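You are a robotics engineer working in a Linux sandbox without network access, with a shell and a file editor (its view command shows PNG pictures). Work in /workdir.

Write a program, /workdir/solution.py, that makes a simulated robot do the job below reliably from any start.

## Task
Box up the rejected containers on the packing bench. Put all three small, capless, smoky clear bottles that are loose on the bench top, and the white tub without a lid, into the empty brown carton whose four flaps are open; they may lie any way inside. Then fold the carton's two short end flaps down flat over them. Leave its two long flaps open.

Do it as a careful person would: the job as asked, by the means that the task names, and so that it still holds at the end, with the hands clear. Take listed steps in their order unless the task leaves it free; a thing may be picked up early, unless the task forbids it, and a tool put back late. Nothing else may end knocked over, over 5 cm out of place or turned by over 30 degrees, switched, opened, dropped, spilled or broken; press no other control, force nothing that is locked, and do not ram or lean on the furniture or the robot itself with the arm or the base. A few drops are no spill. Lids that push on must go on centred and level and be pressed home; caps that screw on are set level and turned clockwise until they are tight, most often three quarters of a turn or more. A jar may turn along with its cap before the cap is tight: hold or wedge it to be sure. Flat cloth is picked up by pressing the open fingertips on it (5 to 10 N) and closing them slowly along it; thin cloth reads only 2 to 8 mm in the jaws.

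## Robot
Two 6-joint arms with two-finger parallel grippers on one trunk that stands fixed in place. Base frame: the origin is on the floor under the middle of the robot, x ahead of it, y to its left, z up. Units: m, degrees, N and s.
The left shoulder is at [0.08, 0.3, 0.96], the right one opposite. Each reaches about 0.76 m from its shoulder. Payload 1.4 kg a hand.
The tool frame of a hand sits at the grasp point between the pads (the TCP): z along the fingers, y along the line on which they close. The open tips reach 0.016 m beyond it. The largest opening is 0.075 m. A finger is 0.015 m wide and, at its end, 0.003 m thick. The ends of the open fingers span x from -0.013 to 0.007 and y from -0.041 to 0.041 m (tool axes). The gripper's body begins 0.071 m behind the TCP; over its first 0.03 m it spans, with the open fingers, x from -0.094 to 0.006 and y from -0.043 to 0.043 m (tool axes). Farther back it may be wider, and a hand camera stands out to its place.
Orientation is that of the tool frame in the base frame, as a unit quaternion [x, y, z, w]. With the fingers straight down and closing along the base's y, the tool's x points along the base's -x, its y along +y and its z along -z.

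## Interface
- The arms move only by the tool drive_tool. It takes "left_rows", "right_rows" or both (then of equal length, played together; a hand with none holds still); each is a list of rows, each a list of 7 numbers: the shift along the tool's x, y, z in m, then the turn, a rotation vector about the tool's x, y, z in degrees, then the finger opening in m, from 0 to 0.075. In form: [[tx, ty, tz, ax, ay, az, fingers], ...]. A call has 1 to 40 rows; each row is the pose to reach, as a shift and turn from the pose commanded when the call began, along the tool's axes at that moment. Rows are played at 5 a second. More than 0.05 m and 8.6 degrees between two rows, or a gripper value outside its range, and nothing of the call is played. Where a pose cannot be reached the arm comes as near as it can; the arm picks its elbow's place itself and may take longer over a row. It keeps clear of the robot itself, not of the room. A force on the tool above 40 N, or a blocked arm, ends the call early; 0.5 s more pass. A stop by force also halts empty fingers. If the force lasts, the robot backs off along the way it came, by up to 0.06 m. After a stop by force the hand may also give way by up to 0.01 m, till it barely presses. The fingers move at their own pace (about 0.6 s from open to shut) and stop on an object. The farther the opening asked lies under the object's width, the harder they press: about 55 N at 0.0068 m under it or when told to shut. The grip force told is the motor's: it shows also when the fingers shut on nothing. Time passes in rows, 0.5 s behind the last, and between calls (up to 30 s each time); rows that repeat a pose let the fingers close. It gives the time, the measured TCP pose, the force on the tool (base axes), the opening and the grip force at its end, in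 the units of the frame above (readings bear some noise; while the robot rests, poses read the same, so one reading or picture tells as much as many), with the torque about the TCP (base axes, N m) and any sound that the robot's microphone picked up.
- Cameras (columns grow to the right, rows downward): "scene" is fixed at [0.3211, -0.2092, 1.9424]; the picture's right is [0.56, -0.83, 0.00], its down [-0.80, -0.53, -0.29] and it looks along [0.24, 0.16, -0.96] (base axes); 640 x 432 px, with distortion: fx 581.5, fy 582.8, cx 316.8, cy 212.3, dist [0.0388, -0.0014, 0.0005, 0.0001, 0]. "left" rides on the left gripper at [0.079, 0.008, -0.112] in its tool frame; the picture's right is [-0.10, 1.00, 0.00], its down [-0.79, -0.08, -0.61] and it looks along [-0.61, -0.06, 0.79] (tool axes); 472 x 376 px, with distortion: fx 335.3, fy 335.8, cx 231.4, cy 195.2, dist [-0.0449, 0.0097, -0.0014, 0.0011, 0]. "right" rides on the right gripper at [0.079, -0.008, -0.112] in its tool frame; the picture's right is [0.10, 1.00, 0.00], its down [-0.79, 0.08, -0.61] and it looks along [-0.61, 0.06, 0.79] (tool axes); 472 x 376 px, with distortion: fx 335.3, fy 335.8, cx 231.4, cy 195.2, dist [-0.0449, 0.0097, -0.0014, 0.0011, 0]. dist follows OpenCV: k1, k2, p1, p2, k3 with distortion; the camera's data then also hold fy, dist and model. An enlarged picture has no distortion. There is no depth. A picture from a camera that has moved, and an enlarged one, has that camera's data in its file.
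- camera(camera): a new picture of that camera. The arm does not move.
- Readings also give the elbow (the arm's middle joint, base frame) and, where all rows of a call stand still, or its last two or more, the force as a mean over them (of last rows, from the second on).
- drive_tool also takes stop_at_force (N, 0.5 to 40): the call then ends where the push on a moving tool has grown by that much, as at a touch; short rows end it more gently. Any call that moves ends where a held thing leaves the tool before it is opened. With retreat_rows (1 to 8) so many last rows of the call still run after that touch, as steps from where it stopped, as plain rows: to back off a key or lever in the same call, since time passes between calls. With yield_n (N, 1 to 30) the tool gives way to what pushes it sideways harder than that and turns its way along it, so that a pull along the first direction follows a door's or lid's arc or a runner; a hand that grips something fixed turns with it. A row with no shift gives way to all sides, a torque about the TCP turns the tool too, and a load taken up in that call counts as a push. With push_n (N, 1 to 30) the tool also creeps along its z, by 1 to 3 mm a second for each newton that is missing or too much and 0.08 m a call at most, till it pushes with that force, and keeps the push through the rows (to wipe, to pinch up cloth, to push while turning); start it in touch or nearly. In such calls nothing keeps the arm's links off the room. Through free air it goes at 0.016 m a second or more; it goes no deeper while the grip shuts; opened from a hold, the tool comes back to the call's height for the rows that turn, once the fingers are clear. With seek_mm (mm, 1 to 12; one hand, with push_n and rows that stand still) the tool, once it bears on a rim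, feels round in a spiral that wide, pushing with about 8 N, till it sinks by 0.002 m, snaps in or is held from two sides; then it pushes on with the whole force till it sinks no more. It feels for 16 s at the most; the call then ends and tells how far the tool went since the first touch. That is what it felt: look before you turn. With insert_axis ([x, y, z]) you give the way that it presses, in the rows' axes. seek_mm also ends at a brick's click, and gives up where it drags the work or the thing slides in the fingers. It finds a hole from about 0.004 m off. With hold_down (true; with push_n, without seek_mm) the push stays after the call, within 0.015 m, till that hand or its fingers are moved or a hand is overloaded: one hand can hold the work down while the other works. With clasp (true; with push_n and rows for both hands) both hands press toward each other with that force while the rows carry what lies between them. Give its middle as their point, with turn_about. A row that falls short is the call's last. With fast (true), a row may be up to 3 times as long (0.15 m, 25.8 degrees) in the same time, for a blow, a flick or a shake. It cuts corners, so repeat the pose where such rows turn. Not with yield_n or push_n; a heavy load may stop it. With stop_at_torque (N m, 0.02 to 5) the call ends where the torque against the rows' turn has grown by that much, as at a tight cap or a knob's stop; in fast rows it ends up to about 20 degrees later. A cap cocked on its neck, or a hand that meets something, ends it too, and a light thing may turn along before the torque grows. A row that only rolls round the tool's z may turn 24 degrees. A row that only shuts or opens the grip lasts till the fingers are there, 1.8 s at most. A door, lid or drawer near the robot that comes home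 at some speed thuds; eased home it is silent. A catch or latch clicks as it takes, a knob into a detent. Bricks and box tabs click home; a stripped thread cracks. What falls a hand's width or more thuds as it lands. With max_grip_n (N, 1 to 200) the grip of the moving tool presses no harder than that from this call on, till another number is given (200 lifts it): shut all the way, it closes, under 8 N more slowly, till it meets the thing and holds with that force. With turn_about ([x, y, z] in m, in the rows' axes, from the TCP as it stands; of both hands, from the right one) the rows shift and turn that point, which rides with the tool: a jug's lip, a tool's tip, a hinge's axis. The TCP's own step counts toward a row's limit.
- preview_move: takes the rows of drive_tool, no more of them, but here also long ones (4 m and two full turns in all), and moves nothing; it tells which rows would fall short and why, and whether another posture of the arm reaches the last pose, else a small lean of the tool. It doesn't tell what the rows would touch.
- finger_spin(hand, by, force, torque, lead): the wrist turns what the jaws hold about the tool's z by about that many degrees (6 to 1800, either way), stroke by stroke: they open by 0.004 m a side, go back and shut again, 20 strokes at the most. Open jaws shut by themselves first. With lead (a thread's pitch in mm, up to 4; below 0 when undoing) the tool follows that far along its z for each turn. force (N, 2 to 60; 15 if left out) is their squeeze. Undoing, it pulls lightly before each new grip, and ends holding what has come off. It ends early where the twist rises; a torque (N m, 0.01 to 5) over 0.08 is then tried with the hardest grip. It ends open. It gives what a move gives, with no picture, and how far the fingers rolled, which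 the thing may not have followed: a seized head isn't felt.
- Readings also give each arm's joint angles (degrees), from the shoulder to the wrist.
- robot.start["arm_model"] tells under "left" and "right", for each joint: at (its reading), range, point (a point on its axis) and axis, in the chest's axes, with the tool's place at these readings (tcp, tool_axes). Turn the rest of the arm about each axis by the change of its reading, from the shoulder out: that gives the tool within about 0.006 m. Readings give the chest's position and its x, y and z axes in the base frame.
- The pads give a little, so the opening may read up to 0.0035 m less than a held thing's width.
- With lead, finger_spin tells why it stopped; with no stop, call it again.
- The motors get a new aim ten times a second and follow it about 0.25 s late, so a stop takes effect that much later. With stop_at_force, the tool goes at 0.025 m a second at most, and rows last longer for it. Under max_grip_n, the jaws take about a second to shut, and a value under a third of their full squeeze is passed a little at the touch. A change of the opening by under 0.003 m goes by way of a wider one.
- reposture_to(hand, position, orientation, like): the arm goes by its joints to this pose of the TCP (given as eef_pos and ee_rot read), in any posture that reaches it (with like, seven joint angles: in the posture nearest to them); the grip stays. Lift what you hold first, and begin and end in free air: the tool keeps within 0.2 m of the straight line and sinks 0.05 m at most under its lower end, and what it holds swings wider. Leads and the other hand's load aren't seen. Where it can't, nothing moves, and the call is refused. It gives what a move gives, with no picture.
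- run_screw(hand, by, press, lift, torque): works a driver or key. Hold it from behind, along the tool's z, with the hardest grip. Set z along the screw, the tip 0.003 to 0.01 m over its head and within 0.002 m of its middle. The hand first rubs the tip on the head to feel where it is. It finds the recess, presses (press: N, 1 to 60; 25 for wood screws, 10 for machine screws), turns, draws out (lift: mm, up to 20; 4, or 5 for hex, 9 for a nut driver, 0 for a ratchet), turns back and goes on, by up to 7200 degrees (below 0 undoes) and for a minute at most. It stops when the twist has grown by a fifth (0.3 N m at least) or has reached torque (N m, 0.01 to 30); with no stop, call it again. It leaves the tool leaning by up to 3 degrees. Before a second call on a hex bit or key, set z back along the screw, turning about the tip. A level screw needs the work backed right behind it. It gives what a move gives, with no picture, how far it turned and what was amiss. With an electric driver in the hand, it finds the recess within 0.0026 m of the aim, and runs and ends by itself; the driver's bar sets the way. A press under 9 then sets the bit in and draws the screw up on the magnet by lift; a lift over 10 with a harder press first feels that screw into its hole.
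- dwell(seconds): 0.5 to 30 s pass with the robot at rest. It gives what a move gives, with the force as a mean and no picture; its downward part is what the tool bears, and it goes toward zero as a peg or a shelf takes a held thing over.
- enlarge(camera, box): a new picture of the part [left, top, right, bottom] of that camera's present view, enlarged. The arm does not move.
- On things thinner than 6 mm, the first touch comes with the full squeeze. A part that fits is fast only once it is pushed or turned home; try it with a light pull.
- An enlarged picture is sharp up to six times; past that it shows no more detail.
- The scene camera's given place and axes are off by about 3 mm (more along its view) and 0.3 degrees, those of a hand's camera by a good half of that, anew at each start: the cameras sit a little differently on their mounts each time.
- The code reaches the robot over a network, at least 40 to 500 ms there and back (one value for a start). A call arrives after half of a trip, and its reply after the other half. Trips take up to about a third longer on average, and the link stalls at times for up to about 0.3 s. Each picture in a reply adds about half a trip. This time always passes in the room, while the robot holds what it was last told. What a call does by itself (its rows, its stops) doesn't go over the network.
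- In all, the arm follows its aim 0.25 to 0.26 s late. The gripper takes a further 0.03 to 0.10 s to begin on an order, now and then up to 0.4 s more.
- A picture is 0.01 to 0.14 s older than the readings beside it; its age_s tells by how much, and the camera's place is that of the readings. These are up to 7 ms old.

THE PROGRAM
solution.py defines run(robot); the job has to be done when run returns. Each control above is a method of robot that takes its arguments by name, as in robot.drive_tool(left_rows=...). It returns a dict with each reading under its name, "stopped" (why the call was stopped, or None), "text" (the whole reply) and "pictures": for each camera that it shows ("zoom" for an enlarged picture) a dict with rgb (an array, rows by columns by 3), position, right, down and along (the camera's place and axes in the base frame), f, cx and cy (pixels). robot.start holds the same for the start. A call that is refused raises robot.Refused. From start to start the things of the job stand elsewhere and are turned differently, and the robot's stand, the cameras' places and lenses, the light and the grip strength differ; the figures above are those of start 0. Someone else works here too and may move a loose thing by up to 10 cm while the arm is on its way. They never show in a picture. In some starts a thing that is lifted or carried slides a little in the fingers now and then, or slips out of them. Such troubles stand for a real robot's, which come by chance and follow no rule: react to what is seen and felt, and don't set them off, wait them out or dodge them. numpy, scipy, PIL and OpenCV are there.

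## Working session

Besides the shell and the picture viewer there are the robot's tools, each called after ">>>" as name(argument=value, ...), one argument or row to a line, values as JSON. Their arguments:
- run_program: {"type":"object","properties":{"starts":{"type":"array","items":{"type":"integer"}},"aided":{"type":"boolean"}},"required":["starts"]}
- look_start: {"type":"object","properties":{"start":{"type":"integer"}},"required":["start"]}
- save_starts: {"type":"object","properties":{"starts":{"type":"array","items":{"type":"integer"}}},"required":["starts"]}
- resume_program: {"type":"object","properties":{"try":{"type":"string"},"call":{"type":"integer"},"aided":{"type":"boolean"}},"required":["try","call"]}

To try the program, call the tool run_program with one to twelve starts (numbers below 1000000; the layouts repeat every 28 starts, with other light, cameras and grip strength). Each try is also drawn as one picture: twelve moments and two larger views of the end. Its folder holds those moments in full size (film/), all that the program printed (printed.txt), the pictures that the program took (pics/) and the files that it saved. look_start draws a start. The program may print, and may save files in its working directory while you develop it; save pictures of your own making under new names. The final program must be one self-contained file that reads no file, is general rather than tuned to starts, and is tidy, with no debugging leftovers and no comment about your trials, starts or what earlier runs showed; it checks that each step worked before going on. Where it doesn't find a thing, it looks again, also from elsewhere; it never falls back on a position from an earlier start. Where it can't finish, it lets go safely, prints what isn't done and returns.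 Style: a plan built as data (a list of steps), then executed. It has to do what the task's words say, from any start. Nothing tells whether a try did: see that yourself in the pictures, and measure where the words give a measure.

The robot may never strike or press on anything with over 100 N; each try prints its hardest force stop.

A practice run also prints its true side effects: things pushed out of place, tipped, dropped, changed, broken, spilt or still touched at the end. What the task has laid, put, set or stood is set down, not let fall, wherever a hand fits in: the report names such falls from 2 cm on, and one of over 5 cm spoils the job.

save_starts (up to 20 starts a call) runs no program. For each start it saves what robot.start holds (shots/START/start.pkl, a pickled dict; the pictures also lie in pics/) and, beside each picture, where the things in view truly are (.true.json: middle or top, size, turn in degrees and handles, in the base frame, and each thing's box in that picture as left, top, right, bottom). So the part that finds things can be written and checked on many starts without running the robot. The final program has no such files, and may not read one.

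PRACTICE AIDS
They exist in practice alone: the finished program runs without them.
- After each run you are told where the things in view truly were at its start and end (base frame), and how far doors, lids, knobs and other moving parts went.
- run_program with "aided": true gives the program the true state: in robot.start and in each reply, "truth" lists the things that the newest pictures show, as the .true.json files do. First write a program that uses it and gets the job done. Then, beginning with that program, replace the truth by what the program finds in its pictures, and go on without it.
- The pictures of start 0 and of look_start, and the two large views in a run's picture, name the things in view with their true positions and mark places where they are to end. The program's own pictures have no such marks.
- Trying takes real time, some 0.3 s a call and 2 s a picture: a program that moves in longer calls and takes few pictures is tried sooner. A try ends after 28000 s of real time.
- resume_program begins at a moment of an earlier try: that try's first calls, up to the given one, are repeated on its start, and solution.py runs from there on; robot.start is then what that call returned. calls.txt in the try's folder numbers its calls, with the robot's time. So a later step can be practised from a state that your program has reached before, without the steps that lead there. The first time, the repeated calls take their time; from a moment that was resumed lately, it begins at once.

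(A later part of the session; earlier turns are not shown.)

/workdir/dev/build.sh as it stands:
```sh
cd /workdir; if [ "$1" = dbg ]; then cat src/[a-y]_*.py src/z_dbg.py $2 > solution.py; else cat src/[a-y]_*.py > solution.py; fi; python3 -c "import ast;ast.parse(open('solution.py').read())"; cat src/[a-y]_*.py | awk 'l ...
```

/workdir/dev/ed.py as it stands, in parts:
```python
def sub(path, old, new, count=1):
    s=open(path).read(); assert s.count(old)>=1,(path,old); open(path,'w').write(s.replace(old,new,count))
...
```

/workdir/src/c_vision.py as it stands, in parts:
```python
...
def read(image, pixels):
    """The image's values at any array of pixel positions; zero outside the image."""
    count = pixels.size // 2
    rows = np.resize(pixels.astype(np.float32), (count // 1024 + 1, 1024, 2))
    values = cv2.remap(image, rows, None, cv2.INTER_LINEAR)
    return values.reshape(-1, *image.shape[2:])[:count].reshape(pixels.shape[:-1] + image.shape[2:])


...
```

```bash
cd /workdir; cat src/d_plan.py
```

```text
# ---------------------------------------------------------------- planning

BENCH = slab(0.43, BENCH_Z)
ITEM_TOP, EQUIPMENT_X, EQUIPMENT_TOP = BENCH_Z + 0.105, 0.76, 0.935
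EQUIPMENT = slab(0.88, 1.3)
APPROACH, LIFT, GOOD_GAP, RELEASE_GAP = 0.07, 0.03, 0.022, 0.018
GRAZE = 0.005  # how much less room is kept round things that are packed, since they may be nudged
Grasp = namedtuple("Grasp", "score arm item p rot opening")


def resample(path, count):
    length = np.r_[0, np.cumsum(np.linalg.norm(np.diff(path, axis=0) * JOINT_LEVER, axis=1) + 1e-9)]
    return np.stack([np.interp(np.linspace(0, length[-1], count), length, joint) for joint in path.T], -1)


def relax(arm, path, hand, solids):
    """Shorten an evenly sampled joint path while pushing it away from the solids."""
    spacing = np.linalg.norm((path[1] - path[0]) * JOINT_LEVER)

    def penalty(gap):
        return 2e-3 * np.exp(-gap / 0.006) + 0.03 * np.logaddexp(0, -gap / 0.002)

    def cost(flat):
        q = np.vstack([path[0], flat.reshape(-1, 6) / JOINT_LEVER, path[-1]])
        step = np.diff(q * JOINT_LEVER, axis=0)
        centres, radii, joints = arm.spheres(q[1:-1], hand)
        tension = step * (dot(step, step)[:, None] / spacing ** 2) ** 2
        total, push = (tension * step).sum() / 3, np.zeros_like(centres)
        for solid in solids:
            near = np.nonzero(solid.distance(centres) - radii < 0.06)
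            values = penalty(solid.distance(centres[near] + 1e-6 * np.eye(4, 3)[:, None]) - radii[near[1]])
            total += values[3].sum()
            push[near] += (values[:3] - values[3]).T / 1e-6
        origins, axes = arm.chain(q[1:-1])[2:]
        moved = (joints > np.arange(6)[:, None]).astype(float)
        torque = moved @ np.cross(centres, push) - np.cross(origins, moved @ push)
        return 100 * total, 100 * (2 * (tension[:-1] - tension[1:]) + dot(torque, axes) / JOINT_LEVER).ravel()

    bounds = list(zip(JOINT_LOW * JOINT_LEVER, JOINT_HIGH * JOINT_LEVER)) * (len(path) - 2)
    best = minimize(cost, (path[1:-1] * JOINT_LEVER).ravel(), jac=True, method="L-BFGS-B", bounds=bounds,
                    options={"maxiter": 150, "ftol": 1e-5})
    return np.vstack([path[0], best.x.reshape(-1, 6) / JOINT_LEVER, path[-1]])


def plan_path(arm, start, goal, hand, solids):
    """A joint path clear of the solids that also stays above loose things, as far as its ends allow."""
    ends = np.array([start, goal])
    end_gap = arm.clearance(ends, hand, solids).min()
    wanted = min(0.03, end_gap - 0.003)
    solids = solids + [slab(0.46, min(ITEM_TOP, arm.lowest(ends, hand).min()) - max(end_gap, 0.01))]
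    best = np.linspace(start, goal, 200)
    best_gap = arm.clearance(best, hand, solids).min()
    for height in (1.05, 1.12, 0.95):
        if best_gap > wanted:
            break
        lifted = ends[:, None] - np.radians(np.arange(0, 50, 2))[:, None] * np.eye(6)[1]
        over = lifted[[0, 1], np.argmax(np.minimum(arm.lowest(lifted, hand), height), 1)]
        path = resample(relax(arm, resample(np.vstack([start, over, goal]), 50), hand, solids), 200)
        gap = arm.clearance(path, hand, solids).min()
        if gap > best_gap:
            best, best_gap = path, gap
    if best_gap < min(0, end_gap) - 0.003:
        raise Setback(f"the {arm.side} arm has no clear way")
    return best


def viewpoint(arm, eye, target, solids):
    """A tool pose that has the hand's camera near eye and shows target just under the fingertips."""
    changes = np.random.default_rng(0).normal(size=(8000, 5)) * np.linspace(0, 0.15, 8000)[:, None]
    eyes, dip, roll = eye + changes[:, :3], np.clip(40 * changes[:, 3], -6, 6), 150 * changes[:, 4]
    ray = unit(target - eyes)
    rot = tool_axes(bearing(ray), np.degrees(np.arccos(-ray[:, 2])), roll) @ turn("y", 26 - dip)
    p = eyes - rot @ CAMERA_PLACE
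    usable = arm.gaps(p, rot, arm.hand(0), solids + [slab(0.46, ITEM_TOP)]) > 0.045
    if not usable.any():
        raise Setback(f"the {arm.side} hand has no place to look from")
    best = np.argmin(np.where(usable, np.linalg.norm(changes, axis=1), 1))
    return p[best], rot[best]


def held_width(item):
    return 2 * (item.shape.mouth_radius if item.upright else item.shape.radius)


def best_grasp(arm, item, solids):
    """The roomiest way to take an upright thing by its top, or a lying one round its middle."""
    opening = min(WIDE_OPEN, held_width(item) + 0.024)
    if item.upright:
        heading, pitch, short = grid(np.arange(-90, 91, 5), np.arange(42, 79, 4), [0, 0.005, 0.01])
        rot = tool_axes(heading, pitch)
        p = item.centre + (item.shape.length / 2 - 0.007) * UP - short[:, None] * turn("z", heading)[:, :, 0]
        sideways = np.abs(heading - bearing(item.centre - arm.base))
        cost = 5e-5 * sideways + 1e-4 * np.abs(pitch - 58) + 4e-4 * np.maximum(np.abs(pitch - 58) - 8, 0) + short
    else:
        rot = tool_axes(*grid(np.arange(-90, 91, 10), np.arange(10, 61, 5), np.arange(-90, 91, 10)))
        p = np.tile(item.centre + 0.004 * UP, (len(rot), 1))
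        skew, slant = np.abs(rot[:, :, 1] @ item.axis), np.abs(rot[:, 2, 1])
        cost = 0.02 * (skew + slant) + np.maximum(skew - 0.55, 0) + np.maximum(slant - 0.45, 0)
    hand = arm.hand(opening)
    shifts = [LIFT * UP] + [-back * rot[:, :, 2] for back in (0, APPROACH / 2, APPROACH)]
    gaps = np.min([arm.gaps(p + shift, rot, hand, solids) for shift in shifts], 0)
    gaps[arm.gaps(p, rot, hand, [BENCH]) < 0.003] = -1
    scores = np.minimum(gaps, GOOD_GAP) - cost
    best = np.argmax(scores)
    return Grasp(scores[best], arm, item, p[best], rot[best], opening)


def comfort(gap):
    """What a clearance is worth: zero when it is ample, and falling ever faster as it runs out."""
    return np.minimum(gap - GOOD_GAP, 0) + 2 * np.minimum(gap - 0.01, 0) + 10 * np.minimum(gap - 0.003, 0)


class Placings:
    """Tool poses that set a load down in the carton, the best one for each of many spots, and their scores."""

    def __init__(self, arm, load, carton, packed):
        self.arm, self.load, self.carton, self.packed = arm, load, carton, packed
        self.body = np.r_[arm.hand(min(held_width(load) + RELEASE_GAP, WIDE_OPEN)), load.spheres()]
        # The tub is taller than the hinges, so it goes where the folded flaps leave a gap.
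        along = np.linspace(-0.015, 0.015, 5) if load.kind == "tub" else np.linspace(-0.105, 0.105, 15)
        spots = grid(np.linspace(-0.06, 0.06, 9), along).T
        neighbours = np.argsort(np.linalg.norm(spots - spots[:, None], axis=-1))[:, [0, 0, 0, 0, 0, 1, 2, 3, 4]]
        random = np.random.default_rng(0)
        low, high = np.array([[-100, 30, -25, 0], [0, 75, 25, 0.035]])
        options = low + (high - low) * random.random((len(spots), 24, 4))
        for spread in np.geomspace(0.15, 0.015, 10):
            scores = self.rate(np.repeat(spots, options.shape[1], 0), options.reshape(-1, 4))[0]
            best = options[np.arange(len(spots)), scores.reshape(len(spots), -1).argmax(1)]
            scatter = spread * (high - low) * random.normal(size=(*neighbours.shape, 4))
            options = np.hstack([best[:, None], np.clip(best[neighbours] + scatter, low, high)])
        self.scores, self.p, self.rot = self.rate(spots, best)

    def rate(self, spots, options):
        arm, load, spheres, (heading, pitch, roll, drop) = self.arm, self.load, self.load.spheres(), options.T
        rot = tool_axes(heading * arm.sign, pitch, roll * arm.sign)
        below = (spheres[:, 3] - rot[:, 2] @ (spheres[:, :3] - load.centre).T).max(1)
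        p = self.carton.world(np.c_[spots, FLOOR_Z + below + drop]) - rot @ load.centre
        gaps = np.min([arm.gaps(p + lift * UP, rot, self.body, self.carton.solids()) for lift in (0, LIFT)], 0)
        tilt = np.degrees(np.arccos(np.clip((rot @ load.axis)[:, 2], -1, 1)))
        cost = 0.03 * np.linalg.norm(spots, axis=1) + 0.6 * drop + 3 * np.maximum(drop - 0.012, 0)
        cost += load.upright * (1.5e-4 * tilt + 1e-3 * np.maximum(tilt - 15, 0))
        return comfort(gaps) - cost + self.comfort_beside(self.packed, p, rot).sum(0), p, rot

    def comfort_beside(self, items, p, rot):
        """How well the hand and its load clear each item at each pose; it matters less, as items may be nudged."""
        centres = p[:, None] + self.body[:, :3] @ np.swapaxes(rot, 1, 2)
        gaps = [(item.solid(-GRAZE).distance(centres) - self.body[:, 3]).min(1) for item in items]
        return 0.25 * comfort(np.reshape(gaps, (len(items), len(p))))

    def comfort_with(self, other):
        """The same for another load at each of its spots."""
        return self.comfort_beside([other.load.moved(*pose) for pose in zip(other.p, other.rot)], self.p, self.rot)


def best_place(placings):
    """The tool pose for the first load, such that all the loads find room in the carton, in any order."""
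    chosen, totals = np.zeros((1, 0), int), np.zeros(1)
    for later in placings:
        totals = totals[:, None] + later.scores
        for earlier, spots in zip(placings, chosen.T):
            totals += np.minimum(later.comfort_with(earlier), earlier.comfort_with(later).T)[spots]
        rows, spots = np.unravel_index(np.argsort(-totals, axis=None)[:3000], totals.shape)
        chosen, totals = np.c_[chosen[rows], spots], totals[rows, spots]
    first = placings[0]
    return first.p[chosen[0, 0]], first.rot[chosen[0, 0]]


def folding_path(arm, carton):
    """Joint angles that lead the shut fingertips round a short flap's hinge, from behind it to just below flat."""
    index, sign = list(SIDES).index(arm.side), arm.sign
    angles = np.linspace(max(carton.angles[index], 102) + 12, -8, 32)
    cos, sin = np.cos(np.radians(angles)), np.sin(np.radians(angles))
    u, heading, first, last = grid([-0.04, -0.02, 0, 0.02], np.arange(20, 86, 5), [60, 70, 78], [40, 47, 54, 61])
    tips = carton.world(np.c_[0 * cos, sign * (FLAPS[index].hinge_out - 0.08 * cos + 0.006 * sin),
                              FLAPS[index].hinge_z + 0.08 * sin + 0.006 * cos])
    rot = tool_axes(-sign * heading[:, None], last[:, None] + (first - last)[:, None] * np.clip(angles / 100, 0, 1))
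    p = tips + u[:, None, None] * carton.axes[:, 0] - 0.016 * rot[..., 2]
    hand = arm.hand(0)
    behind_tips, gaps = hand[hand[:, 2] < -0.02], GOOD_GAP + 0.01
    for k in (0, 6, 12, 18, 24, 29, 31):
        solids = carton.solids()[:4] + carton.flaps()[2:] + [carton.flap(index, max(angles[k], 0))]
        gaps = np.minimum(gaps, arm.gaps(p[:, k], rot[:, k], behind_tips, solids))
    best = np.argmax(gaps - 0.1 * np.abs(u))
    if gaps[best] < 0:
        raise Setback(f"the {arm.side} hand has no room to fold its flap")
    return arm.joints(p[best], rot[best])
```

```bash
cd /workdir; cat src/e_robot.py
```

```text
# ---------------------------------------------------------------- the robot

JOINT_PLAY = np.radians([0.18, 0.7, 0.52, 0.3, 0.32, 0.24])
LOAD_SAG = np.radians([0, 0.2, 0.1, 0, 0, 0])
# How far off these may be: the joint readings, the arm's base, and the turn and place of the camera on its mount.
ERROR_SPREAD = np.r_[np.radians([0.6, 0.6, 0.6, 1.8, 1.8, 1.8]), 0.007, 0.005, 0.003, [0.004] * 3, [0.002] * 3]
MAX_ROWS, GRIP_FORCE, BRISK, GENTLE, MOST_LAG = 40, 15, 0.022, 0.01, 0.03


class Hand:
    """One side of the robot: what it was last told and last read, and the errors of its arm and camera."""

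    def __init__(self, side, start):
        self.side, self.nominal, self.arm = side, Arm(side), Arm(side)
        self.errors, self.opening = np.zeros(len(ERROR_SPREAD)), WIDE_OPEN
        self.q = self.posture = self.width = self.load = None
        self.note(start)
        self.aim = self.q
        (p, rot), (position, axes) = self.nominal.pose(self.q), camera_pose(start["pictures"][side])
        self.mount = (position - p) @ rot, rot.T @ axes

    def note(self, reply):
        rot = Rotation.from_quat(reply[self.side + "_ee_rot"]).as_matrix()
        self.q = self.nominal.joints(np.array(reply[self.side + "_eef_pos"]), rot)
        self.posture, self.width = list(reply[self.side + "_joint angles"]), reply[self.side + "_opening"]

    def correct(self, errors):
        self.errors, self.arm = errors, Arm(self.side, errors[:9])

    def pose(self):
        return self.arm.pose(self.q)

    def camera(self, q, errors):
        p, rot = Arm(self.side, errors[:9]).pose(q)
        twist = Rotation.from_rotvec(errors[9:12]).as_matrix()
        return p + rot @ (self.mount[0] + errors[12:]), rot @ twist @ self.mount[1]

    def body(self):
        """The spheres of the hand and of what it holds."""
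        if self.load is None:
            return self.arm.hand(self.opening)
        return np.r_[self.arm.hand(self.width), self.load.spheres()]

    def distance_from(self, q):
        here, there = self.arm.spheres(np.array([self.q, q]), self.body())[0]
        return np.linalg.norm(here - there, axis=1)[:-8].max()

    def commands(self, path, step):
        """Joint commands, one for each row, that run ahead of the path by the joints' play and ease in and out."""
        path = resample(np.vstack([self.q, path]), 300) - LOAD_SAG * (self.load is not None)
        drag, leading = np.clip((self.aim - path[0]) / JOINT_PLAY, -1, 1), [self.aim]
        for before, q in zip(path, path[1:]):
            drag = np.clip(drag + (q - before) / np.radians(0.1), -1, 1)
            leading.append(q + drag * JOINT_PLAY)
        p, rot = self.nominal.pose(np.array(leading))
        turns = Rotation.from_matrix(np.swapaxes(rot[:-1], 1, 2) @ rot[1:]).magnitude()
        effort = np.r_[0, np.cumsum(np.maximum(np.linalg.norm(np.diff(p, axis=0), axis=1), 0.2 * turns) + 1e-9)]
        rows = np.arange(1, int(effort[-1] / step) + 4)
        speed = np.minimum(np.minimum(rows, rows[::-1]), 3)
        marks = effort[-1] * np.cumsum(speed) / speed.sum()
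        return np.stack([np.interp(marks, effort, joint) for joint in np.transpose(leading)], -1)

    def rows(self, commands):
        (p, rot), (start_p, start_rot) = self.nominal.pose(commands), self.nominal.pose(self.aim)
        turns = Rotation.from_matrix(start_rot.T @ rot).as_rotvec(degrees=True)
        return np.c_[(p - start_p) @ start_rot, turns, np.full(len(p), self.opening)].tolist()


class Rig:
    """Moves the hands and takes pictures."""

    def __init__(self, robot):
        self.robot = robot
        self.hands = {side: Hand(side, robot.start) for side in SIDES}
        self.bench = dict.fromkeys(["scene", *SIDES], BENCH_COLOUR)
        picture = robot.start["pictures"]["scene"]
        self.overview = View(picture, *camera_pose(picture))

    def note(self, reply):
        for hand in self.hands.values():
            hand.note(reply)

    def anchor(self, hand):
        """Tell the arm to stay where it is, so that its commanded pose is known."""
        hand.aim, (p, rot) = hand.q, hand.nominal.pose(hand.q)
        self.note(self.robot.reposture_to(hand=hand.side, position=p.tolist(), like=hand.posture,
                                          orientation=Rotation.from_matrix(rot).as_quat().tolist()))

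    def play(self, commands):
        """Play rows of joint commands in one call; returns whether the hands have kept up with them."""
        reply = self.robot.drive_tool(max_grip_n=GRIP_FORCE,
                                      **{hand.side + "_rows": hand.rows(q) for hand, q in commands.items()})
        self.note(reply)
        kept_up = all(hand.distance_from(q[-1]) < MOST_LAG for hand, q in commands.items())
        for hand, q in commands.items():
            hand.aim = q[-1]
            if reply["stopped"] or "out of reach" in reply["text"] or not kept_up:
                self.anchor(hand)
        if reply["stopped"]:
            raise Setback(f"a move ended early: {reply['stopped']}")
        return kept_up

    def drive(self, paths, step):
        """Move along joint paths in as many calls as it takes; returns whether the hands have got to their ends."""
        commands = {hand: hand.commands(path, step) for hand, path in paths.items()}
        count = max(map(len, commands.values()))
        return all(self.play({hand: q.take(rows, 0, mode="clip") for hand, q in commands.items()})
                   for rows in np.split(np.arange(count), range(MAX_ROWS, count, MAX_ROWS)))

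    def follow(self, paths, step=BRISK):
        """Move the hands along joint paths; if something holds one of them back, they return the way they came."""
        paths = {hand: resample(np.vstack([hand.q, path]), 300) for hand, path in paths.items()}
        if not self.drive(paths, step):
            reached = {hand: np.linalg.norm((path - hand.q) * JOINT_LEVER, axis=1).argmin()
                       for hand, path in paths.items()}
            self.drive({hand: path[reached[hand]::-1] for hand, path in paths.items()}, step)
            raise Setback("something held the arm back")

    def slide(self, hand, rot, *points):
        """Move the TCP gently along straight lines through the points."""
        corners = [hand.pose()[0], *points]
        line = np.vstack([np.linspace(a, b, 6)[1:] for a, b in zip(corners, corners[1:])])
        self.follow({hand: np.clip(hand.arm.joints(line, rot, JOINT_LOW[2]), JOINT_LOW, JOINT_HIGH)}, GENTLE)

    def trim(self, hand, height):
        """Make up with the shoulder for the few millimetres by which friction has kept the TCP from a height."""
        for _ in range(2):
            p = hand.pose()[0]
            if 0.004 < abs(height - p[2]) < 0.02:
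                shoulder = (p[2] - height) / np.linalg.norm(p - hand.arm.base) * np.eye(6)[1]
                self.play({hand: hand.aim + shoulder * [[0.5], [1]]})

    def set_fingers(self, hand, opening):
        hand.opening = opening
        self.play({hand: hand.aim[None]})

    def classified(self, camera, view):
        bench = view.bench_colour()
        if bench is not None:
            self.bench[camera] = bench
        view.classify(self.bench[camera])
        return view

    def hand_view(self, hand):
        picture = self.robot.camera(camera=hand.side)["pictures"][hand.side]
        view, (p, rot) = View(picture, *hand.camera(hand.q, hand.errors)), hand.pose()
        for sign in (-1, 1):
            finger = np.array([(x, sign * (hand.width / 2 + y), z) for z, back, thick in FINGER
                               for x in (0.006, back) for y in (0, thick)])
            view.clear[view.cover(np.c_[p + finger @ rot.T, np.full(len(finger), 0.0015)])] = 0
        view.clear[-75:] = 0  # the gripper's body
        return self.classified(hand.side, view)

    def scene_view(self, points):
        """The scene camera's view of the points, enlarged, or of all it sees if they lie outside its picture."""
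        pixels, size = self.overview.project(points.reshape(-1, 3)), np.array(self.overview.size)
        low, high = np.maximum(pixels.min(0) - 12, 0), np.minimum(pixels.max(0) + 12, size - 1)
        if (high - low).min() < 40:
            low, high = 0 * size, size - 1
        picture = self.robot.enlarge(camera="scene", box=[int(edge) for edge in (*low, *high)])["pictures"]["zoom"]
        view = View(picture, *camera_pose(picture))
        for hand in self.hands.values():
            spheres = np.column_stack(hand.arm.spheres(hand.q, hand.body())[:2]) + [0, 0, 0, 0.008]
            for link in (spheres[:-8], spheres[-8:]):
                view.clear[view.cover(link)] = 0
        return self.classified("scene", view)
```

```bash
cd /workdir; cat src/f_job.py; cat src/z_dbg.py; cat dev/n.sh dev/ed.py
```

```text
# ---------------------------------------------------------------- the job

TOTAL = sum(shape.count for shape in SHAPES.values())
FLAT_ENOUGH = 10
# Places for the left hand's camera, in the carton's axes; those for the right hand are their mirror images.
SIGHTING_PLACES = [(-0.38, 0.10, 1.12), (-0.25, 0.20, 1.18), (-0.33, 0.30, 1.02), (-0.18, 0.40, 1.10),
                   (-0.08, 0.42, 1.02)]
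# Such places for a search, each with the point to look at.
LOOKOUTS = [((-0.20, 0.42, 1.08), (0.0, 0.22, 0.86)), ((-0.30, 0.35, 1.12), (0.0, 0.48, 0.86)),
            ((-0.15, 0.14, 1.24), (0.0, -0.02, 0.86))]


class Job:
    """What is known of the bench, and the steps of the job. A step raises Setback unless it has worked."""

    def __init__(self, robot):
        self.rig = Rig(robot)
        self.hands = list(self.rig.hands.values())
        self.carton, self.loose, self.packed, self.taken_from = None, [], [], None

    def obstacles(self, without=None):
        solids = [item.solid() for item in self.loose if item is not without]
        solids += [item.solid(-GRAZE) for item in self.packed]
        return solids + (self.carton.solids() if self.carton else [])

    def path_to(self, hand, q):
        return plan_path(hand.arm, hand.q, q, hand.body(), self.obstacles() + [BENCH, EQUIPMENT])

    def travel(self, hand, p, rot):
        self.rig.follow({hand: self.path_to(hand, hand.arm.joints(p, rot))})

    def rise(self, hand, most):
        """Lift the hand straight up, as far as there is room."""
        p, rot = hand.pose()
        points = p + np.linspace(0, most, 8)[:, None] * UP
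        gaps = hand.arm.gaps(points, rot, hand.body(), self.obstacles() + [BENCH])
        free = np.cumprod(gaps[1:] > min(gaps[0] - 0.003, 0.008)).sum()
        if free:
            self.rig.slide(hand, rot, points[free])
            self.rig.trim(hand, points[free, 2])

    def park(self):
        """Take the hands back from the bench, out of the scene camera's way."""
        goals = {hand: hand.nominal.joints(np.array([0.27, 0.4 * hand.arm.sign, 1.0]), tool_axes(0, 25))
                 for hand in self.hands}
        paths = {hand: self.path_to(hand, q) for hand, q in goals.items() if np.abs(hand.q - q).max() > 0.05}
        if paths:
            self.rig.follow(paths)

    def look_from(self, hand, eye, target):
        mirror, hand.opening = np.array([1, hand.arm.sign, 1]), 0.0
        eye, target = self.carton.world([eye * mirror, target * mirror])
        self.travel(hand, *viewpoint(hand.arm, eye, target, self.obstacles()))
        return self.rig.hand_view(hand)

    def follow_carton(self):
        """Check where the carton stands; returns the view of it and whether it has moved."""
        for guess in (self.carton, None):
            guess = guess or spot_carton(self.rig.scene_view(bench_part(-0.5, 0.5)))
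            view = self.rig.scene_view(guess.corners())
            carton, support = refine_carton(view, guess)
            if support > 0.5:
                moved = not self.carton or np.abs(carton.corners() - self.carton.corners()).max() > 0.007
                if moved:
                    self.packed = [item.moved(carton.origin - self.carton.origin) for item in self.packed]
                    self.carton = carton
                return view, moved
        raise Setback("the open carton is not in sight")

    def find_carton(self):
        for hand in self.hands:
            self.rig.anchor(hand)
        self.park()
        self.follow_carton()

    def calibrate(self, hand):
        """Find the errors of an arm and its camera from views of the carton."""
        hand.correct(0 * ERROR_SPREAD)
        views, postures = zip(*[(self.look_from(hand, eye, (0, 0, 0.92)), hand.q) for eye in SIGHTING_PLACES])

        def model(params):
            corners = Carton(self.carton.state + np.r_[0, 0, 0, params[:4]]).corners()
            cameras = [hand.camera(q, params[4:]) for q in postures]
            return [(corners - position) @ axes for position, axes in cameras]

        self.park()
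        if self.follow_carton()[1]:
            raise Setback("the carton was moved while the hand looked at it")
        params, support = fit_carton(views, model, np.r_[[1.5] * 4, ERROR_SPREAD], (25, 16, 10, 6, 4, 2.5, 1.5, 1.2))
        if support.mean() < 0.4:
            raise Setback(f"the {hand.side} camera does not show the carton as expected")
        hand.correct(params[4:])
        self.carton = Carton(self.carton.state + np.r_[0, 0, 0, params[:4]])

    def file(self, found):
        """Sort what was found into loose and packed, and keep such known things as are out of sight now."""
        def merge(known, seen):
            known.sort(key=lambda item: -min([np.linalg.norm(item.centre - o.centre) for o in seen], default=1))
            for item in known:
                if missing(found)[item.kind] and missing(seen)[item.kind] > missing(known)[item.kind]:
                    seen.append(item)
                    found.append(item)
            return seen

        outside = [item for item in found if not self.carton.holds(item.centre)]
        self.packed = merge(self.packed, [item for item in found if item not in outside])
        self.loose = merge(self.loose, outside)

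    def survey(self):
        """Find the containers with the scene camera, and look for any that are missing with the hands' cameras."""
        self.park()
        views, y = [self.follow_carton()[0]], self.carton.origin[1]
        views += [self.rig.scene_view(bench_part(y + 0.14 * sign, 0.6 * sign)) for sign in SIDES.values()]
        self.file(find_items(views, self.carton, []))
        for eye, target in LOOKOUTS:
            for hand in self.hands:
                if missing(self.loose + self.packed):
                    view = self.look_from(hand, eye, target)
                    self.park()
                    self.file(find_items([view], self.carton, self.loose + self.packed))

    def grasps(self):
        """The best grasp for each loose container, the easiest first."""
        grasps = []
        for item in self.loose:
            solids = self.obstacles(item) + [slab(max(EQUIPMENT_X, item.centre[0] + 0.06), EQUIPMENT_TOP)]
            arms = [hand.arm for hand in self.hands if self.carton.local(item.centre)[1] * hand.arm.sign > -HALF_LENGTH]
            grasps.append(max((best_grasp(arm, item, solids) for arm in arms), key=lambda grasp: grasp.score))
        grasps = sorted((grasp for grasp in grasps if grasp.score > -0.5), key=lambda grasp: -grasp.score)
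        if not grasps or grasps[0].score < -0.02:
            raise Setback("no further container is in sight and within reach")
        return grasps

    def pick(self, hand, grasp):
        """Approach in stages, aiming anew at each, then grip and lift."""
        item, offset, ahead = grasp.item, grasp.p - grasp.item.centre, grasp.rot[:, 2]
        hand.opening = grasp.opening
        self.travel(hand, grasp.p - APPROACH * ahead, grasp.rot)
        for stage in ((APPROACH, APPROACH / 2), (APPROACH / 2, 0)):
            item = sight(self.rig.hand_view(hand), item, self.carton)
            self.rig.slide(hand, grasp.rot, *[item.centre + offset - back * ahead for back in stage])
        self.rig.trim(hand, (item.centre + offset)[2])
        p, rot = hand.pose()
        self.rig.set_fingers(hand, 0.0)
        self.loose.remove(grasp.item)
        self.taken_from, hand.load = (p, rot), item.held(p, rot)
        hand.load.centre[1] = 0
        self.check_grip(hand)
        self.rig.slide(hand, grasp.rot, p + LIFT * UP)
        self.check_grip(hand)

    def check_grip(self, hand):
        if hand.width < 0.02:
            kind, hand.load = hand.load.kind, None
            raise Setback(f"the {kind} is not in the {hand.side} hand")

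    def release(self, hand):
        """Open the fingers, and return the thing that they held."""
        item, hand.load = hand.load.moved(*hand.pose()), None
        self.rig.set_fingers(hand, min(hand.width + RELEASE_GAP, WIDE_OPEN))
        return item

    def place(self, hand, waiting):
        """Carry the load towards the carton, check that it still stands there, and set the load down in it."""
        def way_in():
            loads = [(hand.arm, hand.load)] + [(grasp.arm, grasp.item.held(grasp.p, grasp.rot)) for grasp in waiting]
            p, rot = best_place([Placings(arm, load, self.carton, self.packed) for arm, load in loads])
            return p, rot, self.path_to(hand, hand.arm.joints(p + LIFT * UP, rot))

        p, rot, path = way_in()
        top = np.argmax(hand.arm.pose(path)[0][:, 2])
        self.rig.follow({hand: path[:top + 1]})
        self.check_grip(hand)
        if self.follow_carton()[1]:
            top, (p, rot, path) = 0, way_in()
        self.rig.follow({hand: path[top:]}, 1.5 * GENTLE)
        self.rig.slide(hand, rot, p)
        self.check_grip(hand)
        self.packed.append(self.release(hand))
        self.rise(hand, LIFT)

    def pack(self, count):
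        """See to it that so many containers are in the carton."""
        if not self.loose and len(self.packed) < count:
            self.survey()
        if len(self.packed) < count:
            grasp, *waiting = self.grasps()
            hand = self.rig.hands[grasp.arm.side]
            self.pick(hand, grasp)
            self.place(hand, waiting)
            self.survey()
        if len(self.packed) < count:
            raise Setback("the container is not in the carton")

    def measure_short_flaps(self):
        angles = []
        for index, hand in enumerate(self.hands):
            angles.append(flap_angle(self.look_from(hand, SIGHTING_PLACES[1], (0, 0, 0.92)), self.carton, index))
            self.park()
        self.carton = self.carton.with_short_flaps(angles)

    def fold(self):
        """Lead both short flaps round their hinges with the shut fingertips, and check that they stay down."""
        self.follow_carton()
        arcs = {hand: folding_path(hand.arm, self.carton) for hand in self.hands}
        for hand in self.hands:
            hand.opening = 0.0
        self.rig.follow({hand: self.path_to(hand, arc[0]) for hand, arc in arcs.items()})
        self.rig.follow({hand: arc[:-8] for hand, arc in arcs.items()}, GENTLE)
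        self.rig.follow({hand: arc[-8:] for hand, arc in arcs.items()}, GENTLE / 3)
        self.carton = self.carton.with_short_flaps([5, 5])
        self.rig.follow({hand: arc[:len(arc) // 2:-1] for hand, arc in arcs.items()}, GENTLE)
        self.park()
        self.measure_short_flaps()
        if self.carton.angles[:2].max() > FLAT_ENOUGH:
            raise Setback("a short flap is not flat")

    def recover(self):
        """Put back whatever a hand still holds, and withdraw the hands."""
        for hand in self.hands:
            if hand.load is not None and hand.width > 0.02:
                p, rot = self.taken_from
                self.rise(hand, LIFT)
                self.travel(hand, p + LIFT * UP, rot)
                self.rig.slide(hand, rot, p)
                self.release(hand)
            hand.load = None
            if hand.pose()[0][0] > 0.35:
                self.rise(hand, 0.07)
        self.loose = []
        self.park()


Step = namedtuple("Step", "name action tries")


def build_plan(job):
    plan = [Step("find the carton", job.find_carton, 2)]
    plan += [Step(f"calibrate the {hand.side} arm", partial(job.calibrate, hand), 3) for hand in job.hands]
    plan += [Step("find the containers", job.survey, 2)]
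    plan += [Step(f"pack container {n} of {TOTAL}", partial(job.pack, n), 6) for n in range(1, TOTAL + 1)]
    return plan + [Step("fold the short flaps", job.fold, 3)]


def carry_out(job, step, refused):
    """Try a step until it has worked; after a setback the hands let go and withdraw."""
    for _ in range(step.tries):
        try:
            step.action()
            return True
        except (Setback, refused) as setback:
            print(f"{step.name}: {setback}")
        for _ in range(3):
            try:
                job.recover()
                break
            except (Setback, refused) as setback:
                print(f"withdrawing: {setback}")
    return False


def run(robot):
    job = Job(robot)
    plan = build_plan(job)
    for index, step in enumerate(plan):
        if not carry_out(job, step, robot.Refused):
            print("Not done:", "; ".join(step.name for step in plan[index:]))
            return
    print("The containers are in the carton and its short flaps are down.")


# ================================================================ practice logging
import pickle, time, traceback
np.set_printoptions(precision=1, suppress=True, linewidth=220)
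LOG, NOTES, TRUTH, CLOCK = [], [], {}, [0]
def say(*a): NOTES.append('%6.1f ' % CLOCK[0] + ' '.join(map(str, a)))
def hp(R):
    z = R[:, 2]; return '%d/%d' % (round(float(bearing(z))), round(np.degrees(np.arccos(-z[2]))))
def truth_items():
    return [t for t in TRUTH.get('last', []) if 'bottle' in t['name'] or 'tub' in t['name']]
def versus(item):
    c = [t for t in truth_items() if item.kind in t['name']]
    s = '%s%s%s' % (item.kind[0], '' if item.upright else '~', (item.centre[:2] * 1e3).round().astype(int).tolist())
    if not c: return s
    t = min(c, key=lambda t: np.linalg.norm(item.centre - t['centre']))
    return s + 'e%s' % ((item.centre - t['centre']) * 1e3).round().astype(int).tolist() + (' tilt%d' % t['tilt'] if t['tilt'] > 3 else '')
class Spy:
    def __init__(self, robot): self.robot, self.start, self.Refused = robot, robot.start, robot.Refused
    def __getattr__(self, name):
        def call(**kw):
            try: r = getattr(self.robot, name)(**kw)
            except self.Refused as e: say('REFUSED', name, e); raise
            CLOCK[0] = r.get('t', CLOCK[0])
            if r.get('truth') and r.get('pictures'): TRUTH['last'] = r['truth']
            extra = [l for l in r['text'].split('\n') if any(w in l for w in ('reach', 'sound', 'short', 'heard')) and 'flap' not in l]
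            if r.get('stopped') or (extra and not (TRUTH['step'].startswith('fold') and 'thud' in extra[0])): say('STOP', name, r.get('stopped'), extra)
            return r
        return call
def wrap(cls, name, after):
    inner = getattr(cls, name)
    def outer(self, *a, **k):
        out = inner(self, *a, **k); after(self, out, *a, **k); return out
    setattr(cls, name, outer)
def wrapf(name, after):
    inner = globals()[name]
    def outer(*a, **k):
        t = time.process_time(); out = inner(*a, **k); after(out, *a, **k)
        if time.process_time() - t > 4: say('SLOW', name, round(time.process_time() - t, 1))
        return out
    globals()[name] = outer
_View = View.__init__
def _init(self, picture, position, axes): _View(self, picture, position, axes); self.picture = picture
View.__init__ = _init
def keep(self, view, what):
    pic = dict(view.picture); pic['rgb'] = cv2.imencode('.png', np.asarray(pic['rgb']))[1]
    LOG.append(dict(t=CLOCK[0], cam=what.side if isinstance(what, Hand) else 'scene', step=TRUTH.get('step'), pic=pic, position=view.position, axes=view.axes,
                    clear=np.packbits(view.clear), bench=self.bench[what.side if isinstance(what, Hand) else 'scene'], truth=TRUTH.get('last'), carton=JOB[0].carton and JOB[0].carton.state,
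                    q=what.q if isinstance(what, Hand) else None, width=what.width if isinstance(what, Hand) else None))
wrap(Rig, 'hand_view', keep); wrap(Rig, 'scene_view', keep)
def followed(self, out, paths, step=None):
    for hand, path in paths.items():
        e = (hand.pose()[0] - hand.arm.pose(path[-1])[0]) * 1e3
        TRUTH.setdefault('track', []).append((hand.side, hand.q, path[-1], hand.aim, hand.load is not None))
        if np.linalg.norm(e) > 9 and (np.linalg.norm(e) > 17 or step != GENTLE / 3): say('  track', hand.side, e, np.degrees(hand.q - path[-1]))
wrap(Rig, 'follow', followed)
wrap(Rig, 'set_fingers', lambda self, out, hand, opening: say('  fingers', round(opening, 3), hand.width))
wrap(Job, 'calibrate', lambda self, out, hand: say('calib', np.degrees(hand.errors[:6]), hand.errors[6:9] * 1e3, np.degrees(hand.errors[9:12]), hand.errors[12:] * 1e3, self.carton.angles))
def surveyed(self, out):
    c = [t for t in TRUTH.get('last', []) if t['name'] == 'bench carton']
    say('survey', 'carton', self.carton.origin[:2] * 1e3, round(self.carton.yaw, 1), 'e', c and (self.carton.origin - c[0]['centre'])[:2] * 1e3, 'loose', *map(versus, self.loose), 'packed', *map(versus, self.packed))
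wrap(Job, 'survey', surveyed)
wrap(Job, 'grasps', lambda self, out: say('grasp', out[0].arm.side, versus(out[0].item), hp(out[0].rot), 'score %.0f' % (out[0].score * 1e3)))
wrapf('flap_angle', lambda out, *a: say('  flap angle', out))
wrap(Rig, 'trim', lambda self, out, hand, z: abs(hand.pose()[0][2] - z) > 0.005 and say('  trimmed %.0f' % ((hand.pose()[0][2] - z) * 1e3)))
wrap(Job, 'release', lambda self, out, hand: say('  released at', self.carton.local(out.centre) * 1e3, 'tilt %.0f' % np.degrees(np.arccos(out.axis[2])), hp(hand.pose()[1])))
wrap(Job, 'follow_carton', lambda self, out: out[1] and say('  carton now', self.carton.state * [1e3, 1e3, 1, 1, 1, 1, 1]))
wrapf('fit_carton', lambda out, views, *a: (len(views) > 1 or out[1][0] < 0.62) and say('  support', (out[1] * 100).round()))
wrapf('sight', lambda out, view, item, carton: say('  sight', (out.centre - item.centre) * 1e3, '%.2f' % likeness([view], out.kind, out.centre[None], out.axis[None])[0]))
wrapf('best_item', lambda out, views, kind, carton, places, lying: TRUTH.setdefault('scores', []).append('%s%s%.2f' % (kind[0], '~' * lying, out[1])))
wrapf('find_items', lambda out, *a: say('  scores', *TRUTH.pop('scores', [])))
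def planned(path, arm, start, goal, hand, solids):
    g = arm.clearance(path, hand, solids).min()
    if g < 0.006: say('  path gap %.0f' % (g * 1e3))
wrapf('plan_path', planned)
def held_note(self, hand, tag):
    if 'truth' in self.robot.start and hand.load is not None and hand.width > 0.02:
        view = self.hand_view(hand); p, rot = hand.pose(); item = hand.load.moved(p, rot); c = [t for t in truth_items() if item.kind in t['name']]
        if c:
            t = min(c, key=lambda t: np.linalg.norm(item.centre - t['centre'])); level = turn('z', bearing(rot[:, 2]))
            say('  held', tag, hand.side[0], item.kind[0], hp(rot), 'true-believed fwd/left/up', (t['centre'] - item.centre) @ level * 1e3, 'tilt %.0f true %.0f' % (np.degrees(np.arccos(min(1, item.axis[2]))), t['tilt']), 'width', hand.width)
_slide = Rig.slide
def slide(self, hand, rot, *pts):
    held_note(self, hand, 'before'); _slide(self, hand, rot, *pts); held_note(self, hand, 'after ')
Rig.slide = slide
_carry_out, _Job, _print, JOB = carry_out, Job.__init__, print, []
def _job(self, robot): _Job(self, robot); JOB.append(self)
Job.__init__ = _job
def carry_out(job, step, refused):
    TRUTH['step'] = step.name
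    return _carry_out(job, step, refused)
def print(*a): say('PRINT', *a); _print(*a)
_run = run
def run(robot):
    try: _run(Spy(robot))
    except Exception: say(traceback.format_exc()); _print(traceback.format_exc()[-600:])
    finally:
        say('flaps', [(t['name'][13:], t['now']) for t in TRUTH.get('last', []) if 'bench carton ' in t['name'] and 'now' in t])
        open('notes.txt', 'w').write('\n'.join(NOTES) + '\n'); pickle.dump(dict(log=LOG, track=TRUTH.get('track')), open('log.pkl', 'wb'))
# compact notes of runs
for r in "$@"; do for d in /workdir/runs/$r; do echo "== $(basename $d)"; grep -vE "${V:-scores|fingers|support|sight|calib|survey|SLOW}" $d/notes.txt | sed 's/  */ /g' | cut -c1-${W:-150}; done; done
def sub(path, old, new, count=1):
    s=open(path).read(); assert s.count(old)>=1,(path,old); open(path,'w').write(s.replace(old,new,count))
def between(path,a,b,new):
    s=open(path).read(); i=s.index(a); j=s.index(b,i) if b else len(s); open(path,'w').write(s[:i]+new+s[j:])
A,B,V,P,R,J,Z=['src/%s.py'%n for n in 'a_arm b_things c_vision d_plan e_robot f_job z_dbg'.split()]
```

```bash
cd /workdir; python3 - <<'E'
exec(open('dev/ed.py').read())
sub(Z,"Rig.slide = slide\n","")
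E
sh dev/build.sh dbg; ls runs | tail -5
```

```text
1194
011_start37
011_start40
011_start42
012_start43
012_start44
```

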